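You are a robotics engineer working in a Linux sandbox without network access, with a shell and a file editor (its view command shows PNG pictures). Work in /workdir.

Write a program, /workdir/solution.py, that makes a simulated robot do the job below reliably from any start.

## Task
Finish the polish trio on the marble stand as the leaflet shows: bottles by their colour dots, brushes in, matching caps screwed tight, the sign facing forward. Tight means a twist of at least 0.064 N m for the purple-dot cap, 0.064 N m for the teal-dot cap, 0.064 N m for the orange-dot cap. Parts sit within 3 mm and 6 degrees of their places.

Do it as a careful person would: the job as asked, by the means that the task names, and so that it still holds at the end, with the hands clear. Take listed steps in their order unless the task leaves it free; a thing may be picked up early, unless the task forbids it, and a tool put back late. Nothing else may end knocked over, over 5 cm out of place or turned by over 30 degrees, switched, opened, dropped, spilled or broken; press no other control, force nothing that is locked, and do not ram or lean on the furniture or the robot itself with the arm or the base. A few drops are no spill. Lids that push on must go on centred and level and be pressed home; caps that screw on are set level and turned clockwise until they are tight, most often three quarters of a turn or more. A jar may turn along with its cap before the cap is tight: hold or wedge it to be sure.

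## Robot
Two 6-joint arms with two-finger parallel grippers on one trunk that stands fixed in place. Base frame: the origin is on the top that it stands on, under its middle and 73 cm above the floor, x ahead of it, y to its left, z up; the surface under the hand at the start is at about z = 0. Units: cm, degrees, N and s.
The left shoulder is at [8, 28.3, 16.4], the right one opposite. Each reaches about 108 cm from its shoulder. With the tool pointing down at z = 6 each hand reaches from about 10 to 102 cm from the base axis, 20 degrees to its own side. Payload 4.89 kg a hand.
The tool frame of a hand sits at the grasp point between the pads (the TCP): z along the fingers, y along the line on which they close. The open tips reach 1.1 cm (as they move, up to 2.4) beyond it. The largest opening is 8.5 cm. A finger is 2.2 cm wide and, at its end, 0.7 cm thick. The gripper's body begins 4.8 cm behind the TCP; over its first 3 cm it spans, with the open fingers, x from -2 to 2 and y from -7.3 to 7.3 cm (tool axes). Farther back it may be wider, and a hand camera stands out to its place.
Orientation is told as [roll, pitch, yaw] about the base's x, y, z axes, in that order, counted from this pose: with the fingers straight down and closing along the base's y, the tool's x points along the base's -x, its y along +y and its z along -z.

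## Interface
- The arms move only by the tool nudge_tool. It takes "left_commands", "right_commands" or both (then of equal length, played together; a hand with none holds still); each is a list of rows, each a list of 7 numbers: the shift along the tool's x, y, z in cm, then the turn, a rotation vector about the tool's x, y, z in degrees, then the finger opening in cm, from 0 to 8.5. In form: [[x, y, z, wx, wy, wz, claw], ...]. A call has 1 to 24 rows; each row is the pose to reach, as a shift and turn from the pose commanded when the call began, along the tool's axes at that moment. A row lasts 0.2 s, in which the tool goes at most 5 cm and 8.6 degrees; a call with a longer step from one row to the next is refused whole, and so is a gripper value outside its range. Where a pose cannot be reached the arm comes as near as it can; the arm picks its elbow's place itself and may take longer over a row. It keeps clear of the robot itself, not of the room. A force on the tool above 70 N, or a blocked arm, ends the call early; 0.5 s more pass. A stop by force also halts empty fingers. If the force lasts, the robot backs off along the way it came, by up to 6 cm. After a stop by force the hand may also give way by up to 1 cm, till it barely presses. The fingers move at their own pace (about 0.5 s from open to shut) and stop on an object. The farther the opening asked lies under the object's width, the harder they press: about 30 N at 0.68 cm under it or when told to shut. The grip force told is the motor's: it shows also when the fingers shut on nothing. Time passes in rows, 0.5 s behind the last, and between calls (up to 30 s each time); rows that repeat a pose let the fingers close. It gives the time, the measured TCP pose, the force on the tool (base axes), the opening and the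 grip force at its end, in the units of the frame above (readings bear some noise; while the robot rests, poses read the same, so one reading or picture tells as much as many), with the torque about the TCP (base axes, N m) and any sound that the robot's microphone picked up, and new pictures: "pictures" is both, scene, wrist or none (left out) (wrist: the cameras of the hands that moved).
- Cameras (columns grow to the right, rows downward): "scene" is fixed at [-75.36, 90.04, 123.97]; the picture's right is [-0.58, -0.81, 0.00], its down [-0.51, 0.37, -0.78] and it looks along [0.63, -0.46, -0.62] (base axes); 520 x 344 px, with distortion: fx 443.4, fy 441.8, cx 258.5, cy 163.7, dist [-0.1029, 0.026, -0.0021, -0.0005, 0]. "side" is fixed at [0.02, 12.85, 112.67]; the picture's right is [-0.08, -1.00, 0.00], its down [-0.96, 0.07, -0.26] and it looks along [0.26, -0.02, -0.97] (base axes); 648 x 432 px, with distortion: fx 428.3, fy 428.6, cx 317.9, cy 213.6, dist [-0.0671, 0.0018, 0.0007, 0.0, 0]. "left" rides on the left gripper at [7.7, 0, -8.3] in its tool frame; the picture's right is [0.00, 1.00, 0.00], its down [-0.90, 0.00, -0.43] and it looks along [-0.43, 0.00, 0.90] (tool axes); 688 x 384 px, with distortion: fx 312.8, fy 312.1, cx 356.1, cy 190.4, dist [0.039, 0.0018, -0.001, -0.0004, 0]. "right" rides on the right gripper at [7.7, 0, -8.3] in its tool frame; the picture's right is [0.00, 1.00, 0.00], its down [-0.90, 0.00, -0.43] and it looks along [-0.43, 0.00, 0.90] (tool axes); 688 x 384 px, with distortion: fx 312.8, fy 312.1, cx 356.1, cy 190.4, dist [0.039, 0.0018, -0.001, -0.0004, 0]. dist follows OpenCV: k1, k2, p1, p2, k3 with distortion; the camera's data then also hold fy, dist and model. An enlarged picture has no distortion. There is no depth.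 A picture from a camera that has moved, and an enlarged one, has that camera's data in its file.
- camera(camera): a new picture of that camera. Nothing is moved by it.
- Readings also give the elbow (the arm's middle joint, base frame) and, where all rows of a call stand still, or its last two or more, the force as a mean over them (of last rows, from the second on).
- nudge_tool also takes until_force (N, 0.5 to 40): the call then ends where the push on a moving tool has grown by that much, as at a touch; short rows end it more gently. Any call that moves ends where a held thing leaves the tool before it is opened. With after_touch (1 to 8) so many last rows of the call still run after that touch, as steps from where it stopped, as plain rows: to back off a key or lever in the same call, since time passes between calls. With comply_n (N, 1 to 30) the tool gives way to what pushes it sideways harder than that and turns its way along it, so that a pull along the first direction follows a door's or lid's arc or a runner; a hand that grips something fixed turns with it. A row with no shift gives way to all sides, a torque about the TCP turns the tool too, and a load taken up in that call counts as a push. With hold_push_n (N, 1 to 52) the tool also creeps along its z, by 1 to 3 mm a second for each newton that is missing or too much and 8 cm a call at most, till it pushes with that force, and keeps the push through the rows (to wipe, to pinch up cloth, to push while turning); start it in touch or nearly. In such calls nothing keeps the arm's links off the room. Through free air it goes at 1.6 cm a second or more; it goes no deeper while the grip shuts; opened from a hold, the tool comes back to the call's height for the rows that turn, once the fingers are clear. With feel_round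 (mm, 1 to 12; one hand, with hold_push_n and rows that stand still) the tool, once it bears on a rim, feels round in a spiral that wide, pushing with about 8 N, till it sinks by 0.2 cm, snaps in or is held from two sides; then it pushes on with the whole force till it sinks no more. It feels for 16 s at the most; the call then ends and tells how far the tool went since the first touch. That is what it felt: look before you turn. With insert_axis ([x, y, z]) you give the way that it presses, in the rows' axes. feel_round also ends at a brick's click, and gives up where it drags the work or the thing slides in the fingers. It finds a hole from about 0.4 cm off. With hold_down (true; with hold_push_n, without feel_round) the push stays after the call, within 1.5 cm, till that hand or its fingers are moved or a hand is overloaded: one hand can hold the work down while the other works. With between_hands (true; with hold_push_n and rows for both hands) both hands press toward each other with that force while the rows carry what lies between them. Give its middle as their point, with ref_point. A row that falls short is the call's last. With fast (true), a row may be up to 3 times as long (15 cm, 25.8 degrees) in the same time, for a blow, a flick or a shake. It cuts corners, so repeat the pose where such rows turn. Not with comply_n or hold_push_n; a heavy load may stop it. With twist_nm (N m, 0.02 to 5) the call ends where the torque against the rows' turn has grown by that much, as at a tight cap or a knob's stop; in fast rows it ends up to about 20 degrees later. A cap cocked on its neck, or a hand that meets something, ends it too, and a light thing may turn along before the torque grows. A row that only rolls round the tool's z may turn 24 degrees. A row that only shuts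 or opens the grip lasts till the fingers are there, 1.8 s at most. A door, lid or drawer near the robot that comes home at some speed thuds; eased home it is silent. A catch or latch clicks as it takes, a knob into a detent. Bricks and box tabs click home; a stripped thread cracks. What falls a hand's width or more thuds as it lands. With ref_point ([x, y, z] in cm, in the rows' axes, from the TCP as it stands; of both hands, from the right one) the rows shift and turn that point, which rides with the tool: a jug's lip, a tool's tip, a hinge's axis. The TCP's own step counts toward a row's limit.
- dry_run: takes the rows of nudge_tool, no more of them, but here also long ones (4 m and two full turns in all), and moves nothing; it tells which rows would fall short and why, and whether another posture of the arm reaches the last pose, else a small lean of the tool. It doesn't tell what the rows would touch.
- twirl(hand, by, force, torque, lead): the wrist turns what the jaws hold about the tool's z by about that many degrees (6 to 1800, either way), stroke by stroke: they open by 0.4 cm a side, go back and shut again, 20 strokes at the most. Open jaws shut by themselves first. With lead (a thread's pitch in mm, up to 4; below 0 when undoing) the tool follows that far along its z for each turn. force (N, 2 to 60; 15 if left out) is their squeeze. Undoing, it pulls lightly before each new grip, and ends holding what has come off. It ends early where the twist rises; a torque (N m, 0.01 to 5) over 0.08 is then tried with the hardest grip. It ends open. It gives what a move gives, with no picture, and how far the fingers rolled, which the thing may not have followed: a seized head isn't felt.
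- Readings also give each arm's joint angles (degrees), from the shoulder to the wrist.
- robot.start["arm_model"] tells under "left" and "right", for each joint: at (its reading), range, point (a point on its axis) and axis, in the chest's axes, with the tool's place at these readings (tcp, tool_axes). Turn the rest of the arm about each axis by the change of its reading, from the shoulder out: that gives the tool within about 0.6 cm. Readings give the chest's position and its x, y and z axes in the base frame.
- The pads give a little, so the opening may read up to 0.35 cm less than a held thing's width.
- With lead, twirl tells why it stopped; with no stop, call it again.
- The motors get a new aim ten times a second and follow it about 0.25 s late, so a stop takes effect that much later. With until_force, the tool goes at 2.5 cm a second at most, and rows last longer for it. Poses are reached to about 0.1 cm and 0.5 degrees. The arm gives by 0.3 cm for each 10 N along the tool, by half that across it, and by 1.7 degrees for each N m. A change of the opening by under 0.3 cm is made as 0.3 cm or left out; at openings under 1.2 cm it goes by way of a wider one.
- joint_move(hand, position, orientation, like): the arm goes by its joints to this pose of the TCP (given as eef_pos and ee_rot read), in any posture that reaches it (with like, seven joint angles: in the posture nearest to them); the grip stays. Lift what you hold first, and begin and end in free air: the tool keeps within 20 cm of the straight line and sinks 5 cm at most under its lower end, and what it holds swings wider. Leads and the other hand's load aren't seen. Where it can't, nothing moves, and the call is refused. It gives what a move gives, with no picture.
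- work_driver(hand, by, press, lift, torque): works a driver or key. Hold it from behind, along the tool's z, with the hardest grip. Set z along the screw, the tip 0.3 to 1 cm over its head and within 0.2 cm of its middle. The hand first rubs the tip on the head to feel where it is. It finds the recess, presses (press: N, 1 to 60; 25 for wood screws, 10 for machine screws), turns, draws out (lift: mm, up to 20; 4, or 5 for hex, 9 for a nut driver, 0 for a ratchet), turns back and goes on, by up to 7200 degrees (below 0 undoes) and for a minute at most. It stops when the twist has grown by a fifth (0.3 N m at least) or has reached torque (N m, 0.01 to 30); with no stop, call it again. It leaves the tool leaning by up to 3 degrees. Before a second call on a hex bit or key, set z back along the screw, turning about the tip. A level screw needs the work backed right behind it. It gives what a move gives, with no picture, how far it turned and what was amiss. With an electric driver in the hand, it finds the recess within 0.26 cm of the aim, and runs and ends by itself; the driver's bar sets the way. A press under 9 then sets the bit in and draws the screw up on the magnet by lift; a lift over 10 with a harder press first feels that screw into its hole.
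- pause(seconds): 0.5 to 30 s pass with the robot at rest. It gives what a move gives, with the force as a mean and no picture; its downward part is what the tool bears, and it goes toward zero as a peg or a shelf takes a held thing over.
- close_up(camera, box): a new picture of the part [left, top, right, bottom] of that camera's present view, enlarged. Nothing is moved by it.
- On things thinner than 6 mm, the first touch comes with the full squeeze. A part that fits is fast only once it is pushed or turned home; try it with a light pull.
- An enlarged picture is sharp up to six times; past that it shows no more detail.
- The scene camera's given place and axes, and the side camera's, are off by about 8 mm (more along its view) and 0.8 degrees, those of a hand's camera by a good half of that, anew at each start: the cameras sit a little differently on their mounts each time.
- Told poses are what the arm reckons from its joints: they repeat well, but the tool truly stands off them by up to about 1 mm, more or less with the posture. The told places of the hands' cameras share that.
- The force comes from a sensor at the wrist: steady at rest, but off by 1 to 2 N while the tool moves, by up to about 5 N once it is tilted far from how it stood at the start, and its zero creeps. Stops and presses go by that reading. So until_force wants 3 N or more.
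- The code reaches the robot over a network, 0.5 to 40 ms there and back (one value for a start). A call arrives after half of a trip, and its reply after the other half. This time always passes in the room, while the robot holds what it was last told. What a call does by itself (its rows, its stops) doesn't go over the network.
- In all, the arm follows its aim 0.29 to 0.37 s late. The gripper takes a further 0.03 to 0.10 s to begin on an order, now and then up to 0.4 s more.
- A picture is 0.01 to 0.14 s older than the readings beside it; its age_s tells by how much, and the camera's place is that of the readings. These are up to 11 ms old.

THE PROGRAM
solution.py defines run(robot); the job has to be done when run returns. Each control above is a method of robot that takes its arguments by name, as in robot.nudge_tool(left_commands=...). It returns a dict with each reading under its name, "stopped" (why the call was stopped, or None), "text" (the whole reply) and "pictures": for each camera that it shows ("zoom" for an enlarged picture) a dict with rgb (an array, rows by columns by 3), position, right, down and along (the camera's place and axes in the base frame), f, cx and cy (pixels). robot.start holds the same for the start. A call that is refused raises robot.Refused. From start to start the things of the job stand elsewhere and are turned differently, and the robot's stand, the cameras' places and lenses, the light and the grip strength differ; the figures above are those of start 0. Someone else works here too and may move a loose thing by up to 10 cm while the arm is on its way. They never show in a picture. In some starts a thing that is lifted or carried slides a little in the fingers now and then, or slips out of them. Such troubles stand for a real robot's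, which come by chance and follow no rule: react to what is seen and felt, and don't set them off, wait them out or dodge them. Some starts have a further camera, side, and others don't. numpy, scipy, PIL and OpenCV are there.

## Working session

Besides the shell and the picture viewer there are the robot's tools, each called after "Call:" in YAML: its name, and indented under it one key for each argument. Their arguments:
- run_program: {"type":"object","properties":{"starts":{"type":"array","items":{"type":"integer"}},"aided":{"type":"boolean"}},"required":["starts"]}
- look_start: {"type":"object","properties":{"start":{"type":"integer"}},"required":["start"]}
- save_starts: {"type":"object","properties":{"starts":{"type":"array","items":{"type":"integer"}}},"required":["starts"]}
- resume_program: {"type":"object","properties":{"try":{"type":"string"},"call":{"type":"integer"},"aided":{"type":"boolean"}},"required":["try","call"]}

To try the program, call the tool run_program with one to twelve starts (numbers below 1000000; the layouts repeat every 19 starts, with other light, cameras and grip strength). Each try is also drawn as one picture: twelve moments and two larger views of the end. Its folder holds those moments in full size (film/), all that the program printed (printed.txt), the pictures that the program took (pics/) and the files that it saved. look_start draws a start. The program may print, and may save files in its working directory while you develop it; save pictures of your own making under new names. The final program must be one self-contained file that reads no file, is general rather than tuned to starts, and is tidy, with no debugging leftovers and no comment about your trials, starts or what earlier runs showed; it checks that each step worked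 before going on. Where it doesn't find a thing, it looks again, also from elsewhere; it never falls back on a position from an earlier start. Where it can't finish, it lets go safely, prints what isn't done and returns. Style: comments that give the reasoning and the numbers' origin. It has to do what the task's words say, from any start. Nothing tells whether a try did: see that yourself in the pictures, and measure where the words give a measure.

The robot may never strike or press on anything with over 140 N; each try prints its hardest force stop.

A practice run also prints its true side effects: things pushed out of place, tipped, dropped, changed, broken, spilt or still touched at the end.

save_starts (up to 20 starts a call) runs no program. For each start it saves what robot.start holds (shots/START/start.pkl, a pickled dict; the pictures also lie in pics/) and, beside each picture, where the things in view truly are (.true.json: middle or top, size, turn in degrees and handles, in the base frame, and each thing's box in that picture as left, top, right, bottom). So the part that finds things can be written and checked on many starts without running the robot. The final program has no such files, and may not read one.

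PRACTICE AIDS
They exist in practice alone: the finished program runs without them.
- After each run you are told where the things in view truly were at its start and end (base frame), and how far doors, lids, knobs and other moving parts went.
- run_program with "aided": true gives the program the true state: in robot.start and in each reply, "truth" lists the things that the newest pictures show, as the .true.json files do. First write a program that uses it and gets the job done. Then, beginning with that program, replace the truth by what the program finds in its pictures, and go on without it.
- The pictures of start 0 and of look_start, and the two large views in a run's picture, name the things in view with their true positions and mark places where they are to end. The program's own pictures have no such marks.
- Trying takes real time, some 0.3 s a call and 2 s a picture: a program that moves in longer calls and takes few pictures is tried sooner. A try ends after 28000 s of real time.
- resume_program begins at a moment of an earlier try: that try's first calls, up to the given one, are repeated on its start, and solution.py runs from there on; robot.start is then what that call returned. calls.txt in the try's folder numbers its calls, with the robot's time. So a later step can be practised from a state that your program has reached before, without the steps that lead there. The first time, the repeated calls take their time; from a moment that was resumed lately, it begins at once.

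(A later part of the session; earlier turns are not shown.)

```bash
cd /workdir; cat dev/src/40_* dev/src/50_*
```

```text
# ---------------------------------------------------------------------------------------------
# Moving.
# ---------------------------------------------------------------------------------------------
class Setback(Exception):
    """A step did not work out. The caller looks again and tries anew."""


ROW_CM, ROW_DEGREES, MAX_ROWS = 4.2, 7.6, 24  # a little under the limits of nudge_tool
TRAVEL_MARGIN = 1.5
LOOSE_HEIGHT = 5.9  # of a bottle on a board; someone may have put one anywhere, so travel above it
EMPTY = np.zeros((0, 4))


class Rig:
    """The two arms. One works while the other is parked."""

    def __init__(self, robot, room):
        self.robot, self.room, self.state = robot, room, robot.start
        self.asked = {hand: OPEN for hand in SIDE}  # the finger openings last asked for
        self.load = {hand: EMPTY for hand in SIDE}  # balls round what is held
        self.active = None
        self.random = np.random.default_rng(0)

    def call(self, control, **arguments):
        try:
            return getattr(self.robot, control)(**arguments)
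        except self.robot.Refused as refusal:
            raise Setback(f"{control} was refused: {refusal}") from refusal

    def act(self, control, **arguments):
        """Calls a control that moves the robot. Returns why it stopped early, or None."""
        self.state = self.call(control, **arguments)
        return self.state["stopped"]

    def tool(self, hand):
        axes = Rotation.from_euler("xyz", self.state[hand + "_ee_rot"], degrees=True).as_matrix()
        return pose(self.state[hand + "_eef_pos"], axes @ TOOL_DOWN)

    def joints(self, hand):
        return np.delete(self.state[hand + "_joint angles"], 2)  # the third is a dummy

    def width(self, hand):
        return self.state[hand + "_width"]

    def gaps(self, hand, joints, opening, load=EMPTY, skip=(), other=None):
        """For rows of joint angles, the gaps (cm) to the room and to the robot's own body; -9 for
        rows out of reach. The other arm counts as parked unless its joints are given."""
        joints = np.atleast_2d(joints)
        to_room, to_self = np.full((2, len(joints)), -9.0)
        idle = arm_bulk(OTHER[hand], PARK_JOINTS if other is None else other, OPEN)
        body = np.concatenate([idle[idle[:, 3] > 1], MAST, ARM_FEET])
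        bulk = np.concatenate([hand_bulk(opening), load])
        reachable = np.flatnonzero(np.isfinite(joints[:, 0]))
        for first in range(0, len(reachable), 200):
            rows = reachable[first:first + 200]
            tool, upper, lower = forward(hand, joints[rows])
            gripper = carried(tool, bulk)
            links = np.concatenate([upper[:, 8:], lower], 1)  # all but the foot and shoulder
            to_room[rows] = np.minimum(self.room.ball_gap(gripper, skip),
                                       self.room.ball_gap(links, skip) - LINK_MARGIN)
            to_self[rows] = np.min([ball_gap(np.concatenate([gripper, links], 1), body),
                                    ball_gap(np.concatenate([gripper, lower[:, 11:]], 1), upper),
                                    ball_gap(gripper, lower[:, :15])], 0)
        return to_room, to_self

    def clearance(self, *arguments, **options):
        """The room that is left (cm), for the arguments of gaps."""
        to_room, to_self = self.gaps(*arguments, **options)
        return np.minimum(to_room, to_self - SELF_MARGIN)

    def play(self, hand, poses, **guards):
        """Runs the tool through the poses. Returns why it stopped early, or None."""
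        for first in range(0, len(poses), MAX_ROWS):
            steps = np.linalg.inv(self.tool(hand)) @ poses[first:first + MAX_ROWS]
            turns = Rotation.from_matrix(steps[:, :3, :3]).as_rotvec(degrees=True)
            rows = np.c_[steps[:, :3, 3], turns, np.full(len(steps), self.asked[hand])]
            if self.act("nudge_tool", **{hand + "_commands": rows.tolist()}, **guards):
                return self.state["stopped"]
        return None

    def line(self, hand, goal, step=2.0, **guards):
        """Straight to the goal, in rows of at most step cm."""
        start = self.tool(hand)
        cm, degrees = gap(start, goal)
        count = int(max(cm / step, degrees / ROW_DEGREES)) + 1
        return self.play(hand, between(start, goal, np.arange(1, count + 1) / count), **guards)

    def settle(self, hand, goal, cm=0.04, degrees=0.25):
        """Takes out the servo's rest error: rows count from the commanded pose, so a row made
        from the measured one adds just what is missing."""
        for _ in range(3):
            off, turned = gap(self.tool(hand), goal)
            if off < cm and turned < degrees:
                return
            self.line(hand, goal)
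        if gap(self.tool(hand), goal)[0] > 0.25:
            raise Setback("the arm fell short")

    def fingers(self, hand, opening):
        self.asked[hand] = float(np.clip(opening, 0, OPEN))
        self.play(hand, np.stack([self.tool(hand)] * 2))

    def route(self, hand, start, goal, opening, load, skip=(), other=None):
        """Joint angles along a free way from start to goal, or None. Tries the straight way in
        joint space, then detours, which keep the tool's slope so that a bottle stays upright."""
        bulk = np.concatenate([hand_bulk(opening), load])

        def room_along(way):
            lowest = (carried(forward(hand, way)[0], bulk) @ [0, 0, 1, -1]).min(1)
            return np.minimum(self.clearance(hand, way, opening, load, skip, other),
                              lowest - LOOSE_HEIGHT)

        ends = room_along([start, goal])
        end_tools = forward(hand, [start, goal])[0]
        for attempt in range(400):
            shares = [[], [0.5], [0, 1], [0.2, 0.8]][min(attempt, 1 + attempt % 3)]
            stops = start + np.outer(shares, goal - start)
            swerve = self.random.normal(size=(len(stops), 6)) * (4 + attempt / 10)
            swerve *= [1, 1, 1, 0, 0, 2 * (attempt > 40)]
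            swerve[:, 1] -= 3 + attempt / 40  # leaning back lifts the hand
            swerve[:, 3] = swerve[:, 1] + swerve[:, 2]
            if attempt % 6 == 1:  # out of a nook the way is straight up, or back along the fingers
                up, back = self.random.uniform(0, 14, (2, 2))
                out = inverse(hand, shifted(backed(end_tools, back), np.outer(up, Z)))
                swerve = np.nan_to_num(out - stops)
            bends = np.vstack([start, stops + swerve, goal])
            way = np.vstack([np.linspace(a, b, int(np.abs(b - a).max() / 1.5) + 2)
                             for a, b in zip(bends, bends[1:])])
            tools = forward(hand, way)[0]
            # The margin grows from what the ends allow, by 2 mm for each cm away from them.
            needed = np.min([np.full(len(way), TRAVEL_MARGIN)] + [
                ends[i] - 0.15 + 0.2 * gap(tools, tools[-i])[0] for i in (0, 1)], 0)
            inner = np.abs(way - start).max(1) > 8
            if (np.isfinite(inverse(hand, tools[inner])).all()
                    and (room_along(way[::6]) > needed[::6]).all()
                    and (room_along(way) > needed).all()):
                return way
        return None

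    def travel(self, hand, goal):
        """Through free air to a tool pose."""
        self.take_turn(hand)
        joints = inverse(hand, goal)[0]
        if not np.isfinite(joints).all():
            raise Setback("out of reach")
        way = self.route(hand, self.joints(hand), joints, self.width(hand), self.load[hand],
                         other=self.joints(OTHER[hand]))
        if way is None:
            raise Setback("no free way")
        tools = forward(hand, way)[0]
        cm, degrees = gap(tools[:-1], tools[1:])
        # Rows are counted along the way, and the first and last are short, to start softly.
        spent = np.r_[0, np.cumsum(np.maximum(cm / ROW_CM, degrees / ROW_DEGREES) + 1e-9)]
        count = int(spent[-1]) + 1
        marks = spent[-1] * np.r_[0.3, np.arange(1, count), count - 0.3, count] / count
        rows = np.stack([np.interp(marks, spent, column) for column in way.T], 1)
        stopped = self.play(hand, forward(hand, rows)[0])
        if stopped or gap(self.tool(hand), goal)[0] > 1.0:
            raise Setback(f"the arm did not arrive: {stopped}")

    def take_turn(self, hand):
        if self.active != hand:
            self.park()
            self.active = hand

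    def park(self):
        if self.active:
            self.travel(self.active, forward(self.active, PARK_JOINTS)[0][0])
            self.active = None

    def rise(self):
        """The hands may start close to the leaflets: first straight up past their top edges."""
        for hand in SIDE:
            tool = self.tool(hand)
            self.line(hand, shifted(tool, Z * max(0, 36 - tool[2, 3])), ROW_CM)
        for hand in SIDE:
            self.active = hand
            self.park()


# ---------------------------------------------------------------------------------------------
# Pictures. Only the hands' cameras are used: they come close and can be calibrated on the spot.
# ---------------------------------------------------------------------------------------------
def ramp(value, low, high):
    return np.clip((value - low) / (high - low), 0, 1).astype(np.float32)


class Eye:
    """What is learnt about a hand's camera: how it sits on its mount, and its colour cast."""

    def __init__(self):
        self.error = pose()
        self.white = np.ones(3)

    def balance(self, views):
        """Most of what a wide view shows is the grey table."""
        rgb = np.concatenate([view.rgb[::4, ::4].reshape(-1, 3) for view in views]).astype(float)
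        rgb = rgb[(rgb.min(1) > 70) & (rgb.max(1) < 235)]
        self.white = np.median(rgb / rgb.mean(1, keepdims=True), 0)


class View:
    """A picture without distortion, its camera, and the layers that are made from it."""

    def __init__(self, picture, eye):
        self.eye, self.rgb, self.layers = eye, picture["rgb"], {}
        self.told = pose(picture["position"],
                         np.stack([picture[axis] for axis in ("right", "down", "along")], 1))
        self.focal = np.array([picture["f"], picture.get("fy", picture["f"])])
        self.centre = np.array([picture["cx"], picture["cy"]])
        self.open = np.zeros(self.rgb.shape[:2], np.uint8)  # 1 where nothing known is in the way
        self.open[4:-4, 4:-4] = 1
        self.boxes = []  # known things that may hide some of what the picture was taken for
        if "dist" in picture:
            lens = np.vstack([np.c_[np.diag(self.focal), self.centre], Z])
            self.rgb, self.open = (cv2.undistort(image, lens, np.asarray(picture["dist"], float))
                                   for image in (self.rgb, self.open))

    @property
    def camera(self):
        return self.told @ self.eye.error

    def local(self, points):
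        camera = self.camera
        return (points - camera[:3, 3]) @ camera[:3, :3]

    def project(self, points):
        local = self.local(points)
        return self.centre + self.focal * local[..., :2] / np.maximum(local[..., 2:], 0.5)

    def on_level(self, pixels, z):
        """Where the rays through the pixels meet the height z."""
        camera = self.camera
        rays = np.c_[(pixels - self.centre) / self.focal, np.ones(len(pixels))] @ camera[:3, :3].T
        return camera[:3, 3] + rays * (z - camera[2, 3]) / rays[:, 2:]

    def cover(self, mask, bulk):
        """Clears the mask where the convex hull of some balls shows."""
        depth = self.local(bulk[:, :3])[:, 2]
        ahead = depth > bulk[:, 3] + 0.5
        if ahead.any():
            rim = turn(Z, np.arange(0, 360, 30))[:, :, 0] @ self.camera[:3, :3].T
            points = (bulk[ahead, None, :3] + 1.1 * bulk[ahead, None, 3:] * rim).reshape(-1, 3)
            hull = cv2.convexHull(self.project(points).round().astype(np.int32))
            cv2.fillConvexPoly(mask, hull, 0)

    def cover_robot(self, tool, opening, links):
        """The robot's black fingers and feet must not pass for caps."""
        for finger in finger_bulk(opening):
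            self.cover(self.open, carried(tool, finger + [0, 0, 0, 0.15]))
        for ball in np.concatenate([links, MAST]):
            self.cover(self.open, ball[None])
        self.cover(self.open, corners(*MAST_BRACKET))

    def layer(self, name):
        """How much each pixel looks like a kind of surface: 0 or less is not at all, 1 fully."""
        if name not in self.layers:
            rgb = cv2.GaussianBlur((self.rgb / self.eye.white).astype(np.float32), (0, 0), 0.7)
            red, green, blue = np.moveaxis(rgb / (rgb.sum(2, keepdims=True) + 25), 2, 0)
            # Brightness counts against the picture's lighter parts, as the exposure is automatic.
            light = np.log((rgb.max(2) + 4) / np.percentile(rgb[::4, ::4].max(2), 80))
            # A paint's share of red, green or blue leads by about 0.25; wood lies between grey
            # and orange.
            layer = {
                "purple": lambda: 4 * np.minimum(blue - green, 3 * (red - green)),
                "teal": lambda: 5 * (np.minimum(green, blue) - red),
                "orange": lambda: 5 * np.minimum(red - 1.75 * green + 0.75 * blue, red - blue),
                "wood": lambda: 25 * np.min([green - blue, 2 * (red - green),
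                                             0.1 + 2 * green - red - blue], 0) - 0.75,
                "gaudy": lambda: 12 * np.ptp([red, green, blue], axis=0) - 1,
                "dark": lambda: -light / 2 - 0.25,
                "light": lambda: light / 2 + 1,
                "any": lambda: np.log(rgb + 10),
            }[name]()
            self.layers[name] = (np.minimum(layer, 1) if name in COLOURS else layer).astype("f4")
        return self.layers[name]

    @staticmethod
    def sample(layer, pixels):
        rows = np.atleast_2d(pixels[..., 0]).shape
        values = cv2.remap(layer.astype("f4", copy=False), pixels.reshape(rows + (2,)).astype("f4"),
                           None, cv2.INTER_LINEAR)
        return values.reshape(pixels.shape[:-1] + layer.shape[2:])


def vote(views, name, points, masks=None):
    """A layer's mean at some points, over the views that have them in sight. Only where a thing
    really is do all the views agree. One view alone counts for less."""
    total = count = 0
    for view, mask in zip(views, masks or [view.open for view in views]):
        pixels = view.project(points)
        seen = view.sample(mask, pixels)
        total = total + seen * ramp(view.sample(view.layer(name), pixels), 0.1, 1)
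        count = count + seen
    return total / np.maximum(count, 1.5)
```

```bash
cd /workdir; cat dev/src/55_* dev/src/60_* dev/src/65_* dev/src/70_*
```

```text
# ---------------------------------------------------------------------------------------------
# The stand. Its three dots give its pose, and they are the target that calibrates the cameras.
# ---------------------------------------------------------------------------------------------
DOTS = np.array([[DOT_X, y, 2 * STAND_HALF[2]] for y in (-DOT_PITCH, 0, DOT_PITCH)])


def spots(view, colour):
    """Pixels of the middles of all round blobs of a dot's size."""
    layer = view.layer(colour) * view.open
    # Cutting at half of the nearby peak finds the true rim of pale and strong dots alike.
    peak = cv2.dilate(layer, np.ones((int(view.focal[0] / 50) * 2 + 1,) * 2, np.uint8))
    labels = ndimage.label((layer > peak / 2) & (peak > 0.2))[0]
    found = []
    for label, box in enumerate(ndimage.find_objects(labels), 1):
        rows, columns = np.nonzero(ndimage.binary_fill_holes(labels[box] == label))
        pixels = np.c_[columns + box[1].start, rows + box[0].start]
        if len(pixels) > 12:
            # An even disc's points scatter by half its radius in every direction.
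            scatter = np.cov(view.on_level(pixels, DOTS[0, 2])[:, :2].T)
            radii = 2 * np.sqrt(np.abs(np.linalg.eigvalsh(scatter))) / DOT_RADIUS
            if 0.65 < radii[0] and radii[1] < min(1.35, 1.25 * radii[0]):
                found.append(pixels.mean(0))
    return found


def find_dots(view):
    """Three dots in a row, from the robot's right to its left: colours, pixels, the stand's
    pose. None if the view does not show them. The leaflet's drawn dots have another pitch."""
    best, least = None, 0.8  # a camera 2 cm off along its view scales the row by a tenth
    for pixels in itertools.product(*[spots(view, colour) for colour in COLOURS]):
        places = view.on_level(np.array(pixels), DOTS[0, 2])
        order = np.argsort(places[:, 1])
        stand = pose(places.mean(0), turn(Z, heading(places[order[2]] - places[order[0]]) - 90))
        stand = stand @ pose(-DOTS[1])
        misfit = np.abs(placed(stand, DOTS) - places[order]).max()
        if misfit < least:
            best, least = ([COLOURS[i] for i in order], np.array(pixels)[order], stand), misfit
    return best


def calibrate(eye, sightings):
    """Fits the camera's seat on its mount and the stand's pose to (view, dot pixels) pairs from
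    several sides. Returns the stand's pose and the largest misfit in cm."""
    def stand_at(values):
        return pose(values[6:9], turn(Z, values[9]))

    def misfits(values):
        eye.error = pose(values[:3], Rotation.from_rotvec(values[3:6], degrees=True).as_matrix())
        dots = placed(stand_at(values), DOTS)
        return np.concatenate([(view.project(dots) - pixels) * view.local(dots)[:, 2:] / view.focal
                               for view, pixels in sightings]).ravel()

    # Weak priors: the mount is off by about 0.5 cm and 0.5 degrees, the table is at z = 0, and
    # a dot is measured to 0.02 cm.
    weights = 0.02 / np.array([0.7] * 6 + [np.inf, np.inf, 0.1, np.inf])
    view, pixels = sightings[0]
    guess = np.r_[np.zeros(6), view.on_level(pixels, DOTS[0, 2])[1] - DOTS[1], 0]
    values = least_squares(lambda v: np.r_[misfits(v), weights * v], guess,
                           loss="soft_l1", f_scale=0.04).x
    return stand_at(values), np.abs(misfits(values)).max()


# ---------------------------------------------------------------------------------------------
# The table as a whole, from wide views: the boards, and likely places of the parts.
# ---------------------------------------------------------------------------------------------
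def find_boards(views):
    """Poses of the two wooden boards: rectangles of wood with no wood round them."""
    wood = vote(views, "wood", MAP + Z * 2 * BOARD_HALF[2])
    offsets = grid(*[np.arange(-56, 57) * CELL] * 2, [0]).reshape(113, 113, 3)
    yaws, scores = np.arange(-90, 90, 1.5), []
    for yaw in yaws:
        beyond = (np.abs(offsets @ turn(Z, yaw)) - BOARD_HALF)[..., :2].max(-1)
        inside = ramp(-beyond, -CELL / 2, CELL / 2)
        border = ramp(-beyond, -1 - CELL / 2, -1 + CELL / 2) - inside
        scores.append(cv2.filter2D(wood, -1, inside / inside.sum() - border / border.sum(),
                                   borderType=cv2.BORDER_CONSTANT))
    best, which = np.max(scores, 0), np.argmax(scores, 0)
    boards = []
    for _ in range(2):
        cell = np.unravel_index(best.argmax(), best.shape)
        if best[cell] > 0.55:
            boards.append(pose(MAP[cell], turn(Z, yaws[which[cell]])))
            best[np.linalg.norm(MAP - MAP[cell], axis=-1) < 2 * BOARD_HALF[1] - 1] = 0
    return boards


def rack_evidence(views, board):
    """Three white plugs with wood between them, at the end of the board that x points to."""
    row = grid([RACK_X], np.arange(-2, 3) * RACK_PITCH / 2, [6.7])
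    shifts = grid(*[np.arange(-0.6, 0.7, 0.2)] * 2, [0])
    wood = vote(views, "wood", placed(board, row + shifts[:, None]))
    return (wood[:, 1::2].mean(1) - wood[:, ::2].mean(1)).max()


def sign_evidence(views, sign):
    """The dark print, in the views that look at the front of a sign with this pose."""
    front = [view for view in views if (view.camera[:3, 3] - sign[:3, 3]) @ sign[:3, 0] < -5]
    face = placed(sign, grid([0], np.arange(-5, 6), np.arange(3, 11.5)))
    return np.mean(vote(front, "dark", face))


def brush_homes(rack):
    return list(rack @ pose(grid([RACK_X], np.arange(-1, 2) * RACK_PITCH, [RACK_BRUSH_Z])))


def sign_homes(holder):
    return list(holder @ pose([HOLDER_X, 0, 2 * BOARD_HALF[2]], turn(Z, [0, 180])))


def blobs(views, layer, z, blur):
    """A map of how much spots of about that size (cm) stand out in a layer at the height z."""
    votes = vote(views, layer, MAP + z * Z)
    return (ndimage.gaussian_filter(votes, blur / CELL)
            - ndimage.gaussian_filter(votes, 3.5 * blur / CELL))


def clues(views, kind, colour):
    """Maps of the evidence for a loose part, each with the pose that the part would have about
    a cell. It may lie or stand on the table, a board or the stand."""
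    def standing(middle):
        return pose(Z * (middle - kind.half[2]))

    if kind is BOTTLE:
        for z in (1.5, 2.4, 3.2, 4.2):
            yield blobs(views, colour, z, 0.7), standing(z)
    if kind is CAP:
        for z in (1.0, 1.6, 3.8):
            yield blobs(views, "dark", z, 0.55), standing(z)
        for dot, z in itertools.product(COLOURS, (3.7, 4.3)):
            yield blobs(views, dot, z, 0.25), standing(z - 1.8)


def likely_poses(views, kind, colour, stand):
    """Rough poses that a loose part may have: clear ones first, and of those the ones near the
    stand, as the other job's coloured things lie further off."""
    best, poses = np.zeros(MAP.shape[:2]), pose(MAP)
    for evidence, at in clues(views, kind, colour):
        better = evidence > best
        best[better], poses[better] = evidence[better], shifted(at, MAP[better])
    peaks = (best == ndimage.maximum_filter(best, int(3.5 / CELL))) & (best > 0.15)
    far = np.linalg.norm(MAP[peaks] - stand[:3, 3], axis=1)
    return poses[peaks][np.argsort(far / 200 - np.minimum(best[peaks], 0.5))]


# ---------------------------------------------------------------------------------------------
# Exact poses. A part is a few convex pieces; its pose is moved till their outlines lie on the
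# edges in all of its pictures.
# ---------------------------------------------------------------------------------------------
# A piece: its corner points, the layer in which it stands out, and, for a flat one, the way it
# faces.
Piece = namedtuple("Piece", "points layer facing", defaults=[None])
ANY_MOTION = np.eye(6)  # columns: shifts along and turns about the base's axes
LEVEL_MOTION = ANY_MOTION[:, [0, 1, 2, 5]]


def rings(*sections):
    """Points round (height, half width, squareness) sections; a squareness of 2 is a circle."""
    ways = turn(Z, np.arange(0, 360, 9))[:, :, 0]
    return np.concatenate([half * ways / np.linalg.norm(ways, power, axis=1)[:, None] + z * Z
                           for z, half, power in sections])


def outline(view, at, piece, spacing):
    """Points along a piece's outline: in the base frame, as pixels, and outward pixel steps that
    are 1 cm long at the part."""
    points = placed(at, piece.points)
    sight = unit(view.camera[:3, 3] - points[0])
    if piece.facing is not None and sight @ at[:3, :3] @ piece.facing < 0.25:
        return None
    pixels = view.project(points)
    loop = cv2.convexHull(pixels.astype(np.float32), returnPoints=False)[:, 0]
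    loop = np.r_[loop, loop[0]]
    sides = np.diff(pixels[loop], axis=0)
    scale = view.focal[0] / max(view.local(points.mean(0))[2], 3)
    way = np.r_[0, np.cumsum(np.linalg.norm(sides, axis=1))] / scale
    marks = np.arange(way[-1] / 100, way[-1], spacing)
    on = np.stack([np.interp(marks, way, column) for column in points[loop].T], 1)
    outward = unit(sides[np.searchsorted(way, marks) - 1]) @ [[0, -scale], [scale, 0]]
    pixels = view.project(on)
    seen = view.sample(view.open, pixels) > 0.99
    for box, half in view.boxes:  # a little smaller than they are, as the part may touch them
        seen &= ~box_blocks(view.camera[:3, 3], on, box, half - 0.1)
    return (on[seen], pixels[seen], outward[seen]) if seen.any() else None


def steps(view, piece, pixels, outward, reach, count):
    """How much the layer falls across the outline, at count places from -reach to reach cm."""
    width = 4  # samples on either side of a place
    offsets = (np.arange(count + 2 * width - 1) - (count + 2 * width - 2) / 2) * 2 * reach / count
    profile = view.sample(view.layer(piece.layer),
                          pixels[:, None] + offsets[:, None] * outward[:, None])
    means = np.lib.stride_tricks.sliding_window_view(profile, width, axis=1).mean(-1)
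    fall = means[:, :-width] - means[:, width:]
    return np.linalg.norm(fall, axis=2) if piece.layer == "any" else fall  # glass: any change


def refine(views, pieces, at, reaches, motions=ANY_MOTION):
    """One round for each reach (cm): finds the edge near every outline point, and moves the pose
    onto those edges by robust least squares."""
    count = 21
    places = np.arange(count) - count // 2
    for reach in reaches:
        pivot = placed(at, pieces[0].points).mean(0)
        rows, misses, weights = [np.zeros((0, 6))], [[]], [[]]
        for view, piece in itertools.product(views, pieces):
            found = outline(view, at, piece, max(0.15, reach / 2))
            if found:
                points, pixels, outward = found
                fall = np.maximum(steps(view, piece, pixels, outward, reach, count), 0)
                favour = (fall * np.exp(-(places / count * 2) ** 2)) ** 3 + 1e-12
                favour *= np.abs(places - places[favour.argmax(1), None]) < 4
                misses.append(favour @ places / favour.sum(1) * 2 * reach / count)
                weights.append(np.minimum(fall.max(1), 0.5))
                normal = unit(outward)
                normal = np.c_[normal, -np.sum(normal * (pixels - view.centre) / view.focal, 1)]
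                normal = normal @ view.camera[:3, :3].T
                rows.append(np.c_[normal, np.cross(points - pivot, normal)])
        rows, misses, weights = np.vstack(rows) @ motions, np.hstack(misses), np.hstack(weights)
        move = np.zeros(motions.shape[1])
        for scale in reach * np.array([1, 0.5, 0.25, 0.25]):
            weighted = rows.T * weights / (1 + ((misses - rows @ move) / scale) ** 2) ** 2
            move = np.linalg.solve(weighted @ rows + 0.05 * np.eye(len(move)), weighted @ misses)
        move = motions @ move
        swing = Rotation.from_rotvec(move[3:]).as_matrix()
        at = pose(pivot + move[:3] + swing @ (at[:3, 3] - pivot), swing @ at[:3, :3])
    return at


def match(views, pieces, at, slack=0.1):
    """The share of the outlines that lies within slack (cm) of an edge."""
    shares = [[]]
    for view, piece in itertools.product(views, pieces):
        found = outline(view, at, piece, 0.15)
        if found:
            fall = steps(view, piece, *found[1:], slack, 7)
            shares.append(ramp(fall.max(1), 0.03, 0.2))
    shares = np.hstack(shares)
    return shares.sum() / max(len(shares), 20)


COARSE, FINE = (1.0, 0.8, 0.6, 0.5, 0.4), (0.4, 0.3, 0.25, 0.2, 0.15, 0.15)


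def best_fit(views, pieces, guesses, motions=ANY_MOTION):
    """Refines all guesses roughly, and the best of them and the first guess itself finely. Glare
    can pull a rough fit over, so each guess is also tried with its tilt kept."""
    rough = [refine(views, pieces[:1], at, COARSE, kept)
             for at in guesses for kept in (motions, LEVEL_MOTION)]
    rough.sort(key=lambda at: -match(views, pieces, at, 0.15))
    return max((refine(views, pieces, at, FINE, motions) for at in [guesses[0], *rough[:6]]),
               key=lambda at: match(views, pieces, at))


# ---------------------------------------------------------------------------------------------
# The parts: how they look, how they can be held, and where they belong.
# ---------------------------------------------------------------------------------------------
# A way to hold a part: the tool's possible axes in the part's frame, points that stand for the
# surface which the pads should cover, and the width between the pads.
Grip = namedtuple("Grip", "axes contact width")
# A sort of part: how many there are, its box, its pieces (the layer None is the part's own colour) and grips; the
# step in degrees after which it looks the same; its place in the stand's frame, for the middle
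# pocket; how deep it goes in there, and how much of it the fingers have to leave bare for that;
# how far the hand may lean meanwhile; and the least match of its outline, which lies between
# that of a real one and that of any look-alike.
Kind = namedtuple("Kind", "name count half pieces grips step seat entry bare seat_lean least_match")
ROUND, LEANS = 15, np.arange(-120, 121, 7.5)


def across(step, leans=LEANS, first=0):
    """Tool axes that close across a part's axis, from above or leaning."""
    azimuths = turn(Z, np.arange(first, 360, step))
    return (azimuths[:, None] @ turn(Y, leans) @ TOOL_DOWN).reshape(-1, 3, 3)


BOTTLE = Kind(
    "bottle", 3, np.array([1.45, 1.45, 2.65]),
    [Piece(rings((0.78, 0.85, 5.7), (1.6, 1.03, 5.7), (2.4, 1.15, 5.7), (3.52, 1.2, 4.1),
                 (3.8, 1.12, 3.9), (4.1, 0.45, 2)), None),  # the polish
     Piece(rings((0.08, 1.46, 8), (3.75, 1.42, 10), (4.1, 1.37, 5), (4.2, 0.65, 2)), "any"),
     Piece(rings((4.21, 0.39, 2)), "dark", Z)],  # the hole under the neck
    [Grip(across(90), grid(*[np.linspace(-1.1, 1.1, 6)] * 2, np.linspace(0.3, 3.9, 13)), 2.9)],
    90, np.array([POCKET_X, 0, FLOOR_Z]), 1.4, 1.4, 31, 0.68)
BRUSH = Kind(
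    "brush", 3, np.array([0.5, 0.5, 2.94]),
    [Piece(rings((4.35, 0.5, 2), (5.88, 0.44, 2)), "any"),  # the plug
     Piece(rings((5.88, 0.42, 2)), "light", Z),
     Piece(rings((0, 0.15, 2), (0.4, 0.22, 2), (1.3, 0.15, 2)), "dark")],  # the bristles
    [Grip(across(ROUND), np.linspace(4.7 * Z, 5.85 * Z, 12), 0.88)],
    ROUND, np.array([POCKET_X, 0, 2.4]), 4.3, 4.3, 61, 0.5)
# A cap is only put on from straight above, as it is screwed down in the same grip. One that lies
# against a wall can be taken by its ends.
CAP = Kind(
    "cap", 3, np.array([0.98, 0.98, 1.83]),
    [Piece(rings((0, 0.92, 2), (3.6, 0.94, 2), (3.66, 0.86, 2)), "dark"),
     Piece(rings((3.66, 0.83, 2)), "light", Z),  # the white ring round the dot
     Piece(rings((0.03, 0.62, 2)), "dark", -Z)],  # the bore
    [Grip(across(ROUND), np.linspace(0.2 * Z, 3.5 * Z, 23), 1.96),
     Grip(np.concatenate([turn(Z, np.arange(0, 360, ROUND)) @ turn(X, side) @ TOOL_DOWN
                          for side in (-90, 90)]), rings((1.83, 0.78, 2)), 3.66)],
    ROUND, np.array([POCKET_X, 0, 6.0]), 2.3, 0.8, 1, 0.62)
CAP_TIGHT_Z = 5.7  # of its rim, after about 490 degrees
SIGN = Kind(
    "sign", 1, np.array([0.15, 5.5, 5.75]),
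    [Piece(grid([-0.15], [-5.45, 5.45], [0, 11.45]), "dark", -X),  # the print
     Piece(grid([-0.15, 0.15], [-5.5, 5.5], [11.47]), "light", Z)],  # the white top edge
    [Grip(across(180, [0], 90), grid([0], np.linspace(-0.9, 0.9, 7), np.linspace(8.7, 11.3, 14)),
          0.3)],
    360, np.array([SLOT_X, 0, FLOOR_Z]), 1.4, 1.4, 1, 0.5)
LOAD_SLACK = 1.2  # cm of room round a carried part on top of the margin, as it may slide


class Part:
    """A part as it was last seen. A cap's colour is None until its dot has been seen."""

    def __init__(self, kind, colour, at):
        self.kind, self.colour, self.at = kind, colour, at
        self.hand = None  # the hand whose camera measured the pose
        self.tight = False
        self.failures = []  # the hand and the tool's pose of each grasp that led to a setback

    def __str__(self):
        return f"{self.colour} {self.kind.name}" if self.colour else self.kind.name

    @property
    def pieces(self):
        return [piece._replace(layer=piece.layer or self.colour) for piece in self.kind.pieces]

    @property
    def box(self):
        return self.at @ pose(Z * self.kind.half[2]), self.kind.half

    @property
    def middle(self):
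        return self.box[0][:3, 3]

    @property
    def slotted(self):
        """Whether it stands in a hole or on a bottle, rather than loose on the table or a board."""
        return tilt(self.at) < 10 and (self.kind in (BRUSH, SIGN) or self.at[2, 3] > 1)

    @property
    def points(self):
        """All over its box, in its own frame."""
        half = self.kind.half
        return grid(*[np.linspace(-h, h, int(h / 0.8) + 2) for h in half]) + Z * half[2]

    def load(self, grasp):
        """Balls round the part, in the frame of a tool that has this pose on it."""
        return balls(placed(np.linalg.inv(grasp), self.points), LOAD_SLACK)

    def guesses(self, views, floor):
        """Poses to start a fit from: as expected, standing there, and in all sorts of attitudes
        round the spot nearby at which most of the pictures show the part's surface."""
        if self.kind is SIGN:
            return [self.at]
        if self.kind is BRUSH:
            return list(shifted(self.at, grid(*[[0, -0.35, 0.35]] * 2, [0])))
        offsets = grid(*[np.arange(-8, 9) * 0.3] * 3).reshape(17, 17 * 17, 3)
        votes = vote(views, self.pieces[0].layer, self.middle + offsets).reshape(17, 17, 17)
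        spot = self.middle + offsets.reshape(-1, 3)[ndimage.gaussian_filter(votes, 2).argmax()]
        standing = turn(Z, [0, 30, 60] if self.kind is BOTTLE else [0])
        fallen = turn(Z, np.arange(0, 360, 30))[:, None] @ turn(Y, [45, 90])
        axes = np.concatenate([standing, fallen.reshape(-1, 3, 3), turn(Y, [180])])
        return [self.at, *pose(np.r_[self.middle[:2], floor], standing),
                *pose(spot, axes) @ pose(-Z * self.kind.half[2])]

    def fit(self, views, floor):
        """Takes the pose from close views. Returns how well the outlines match."""
        # A brush in a hole hangs straight from its flange; the short plug would not tell a tilt.
        hanging = self.kind is BRUSH and tilt(self.at) < 1
        at = best_fit(views, self.pieces, self.guesses(views, floor),
                      LEVEL_MOTION if hanging else ANY_MOTION)
        if self.kind is CAP:
            at = refine(views, self.pieces, self.read_cap(views, at), FINE[2:])
        # A tilt of up to 4 degrees is noise, and so is a greater one that matches hardly better
        # than none. Only the tall sign's tilt is measured to half a degree.
        if tilt(at) < 20 and self.kind is not SIGN:
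            top = placed(at, 2 * Z[None] * self.kind.half)[0]
            upright = pose(top - 2 * Z * self.kind.half, turn(Z, heading(at[:3, 0])))
            upright = refine(views, self.pieces, upright, FINE, LEVEL_MOTION)
            loss = match(views, self.pieces, at) - match(views, self.pieces, upright)
            at = upright if tilt(at) < 4 or loss < 0.03 else at
        if self.kind.step == ROUND:  # a round part's y axis is taken to be level
            side = unit(np.cross(Z, at[:3, 2]) + 1e-3 * Y)
            side = unit(side - (side @ at[:3, 2]) * at[:3, 2])
            at = pose(at[:3, 3], np.stack([np.cross(side, at[:3, 2]), side, at[:3, 2]], 1))
        self.at = at
        return min(match(views, self.pieces, at), match(views, self.pieces[:1], at))

    def read_cap(self, views, at):
        """The cap's pose with the right end up; notes the dot's colour if it shows. An end that
        is seen and has no colour is the open one."""
        ends, marks = [at, at @ pose(2 * Z * CAP.half, turn(X, 180))], []
        for end in ends:
            dot = placed(end, rings((3.66, 0.3, 2), (3.66, 0.55, 2)))
            facing = [view for view in views
                      if unit(view.camera[:3, 3] - dot[0]) @ end[:3, 2] > 0.3]
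            paints = [max([0] + [vote([view] * 2, colour, dot).mean() for view in facing])
                      for colour in COLOURS]
            if max(paints) > 0.2:
                self.colour = COLOURS[np.argmax(paints)]
                return end
            marks.append(len(facing))
        return ends[np.argmin(marks)]

    def stays(self, view):
        """Whether one more picture shows the part where it is believed to be."""
        across_sight = np.vstack([view.camera[:3, :2], np.zeros((3, 2))])
        seen = refine([view], self.pieces, self.at, FINE, across_sight)
        return gap(seen, self.at)[0] < 0.2 and match([view], self.pieces, seen) > 0.5
```

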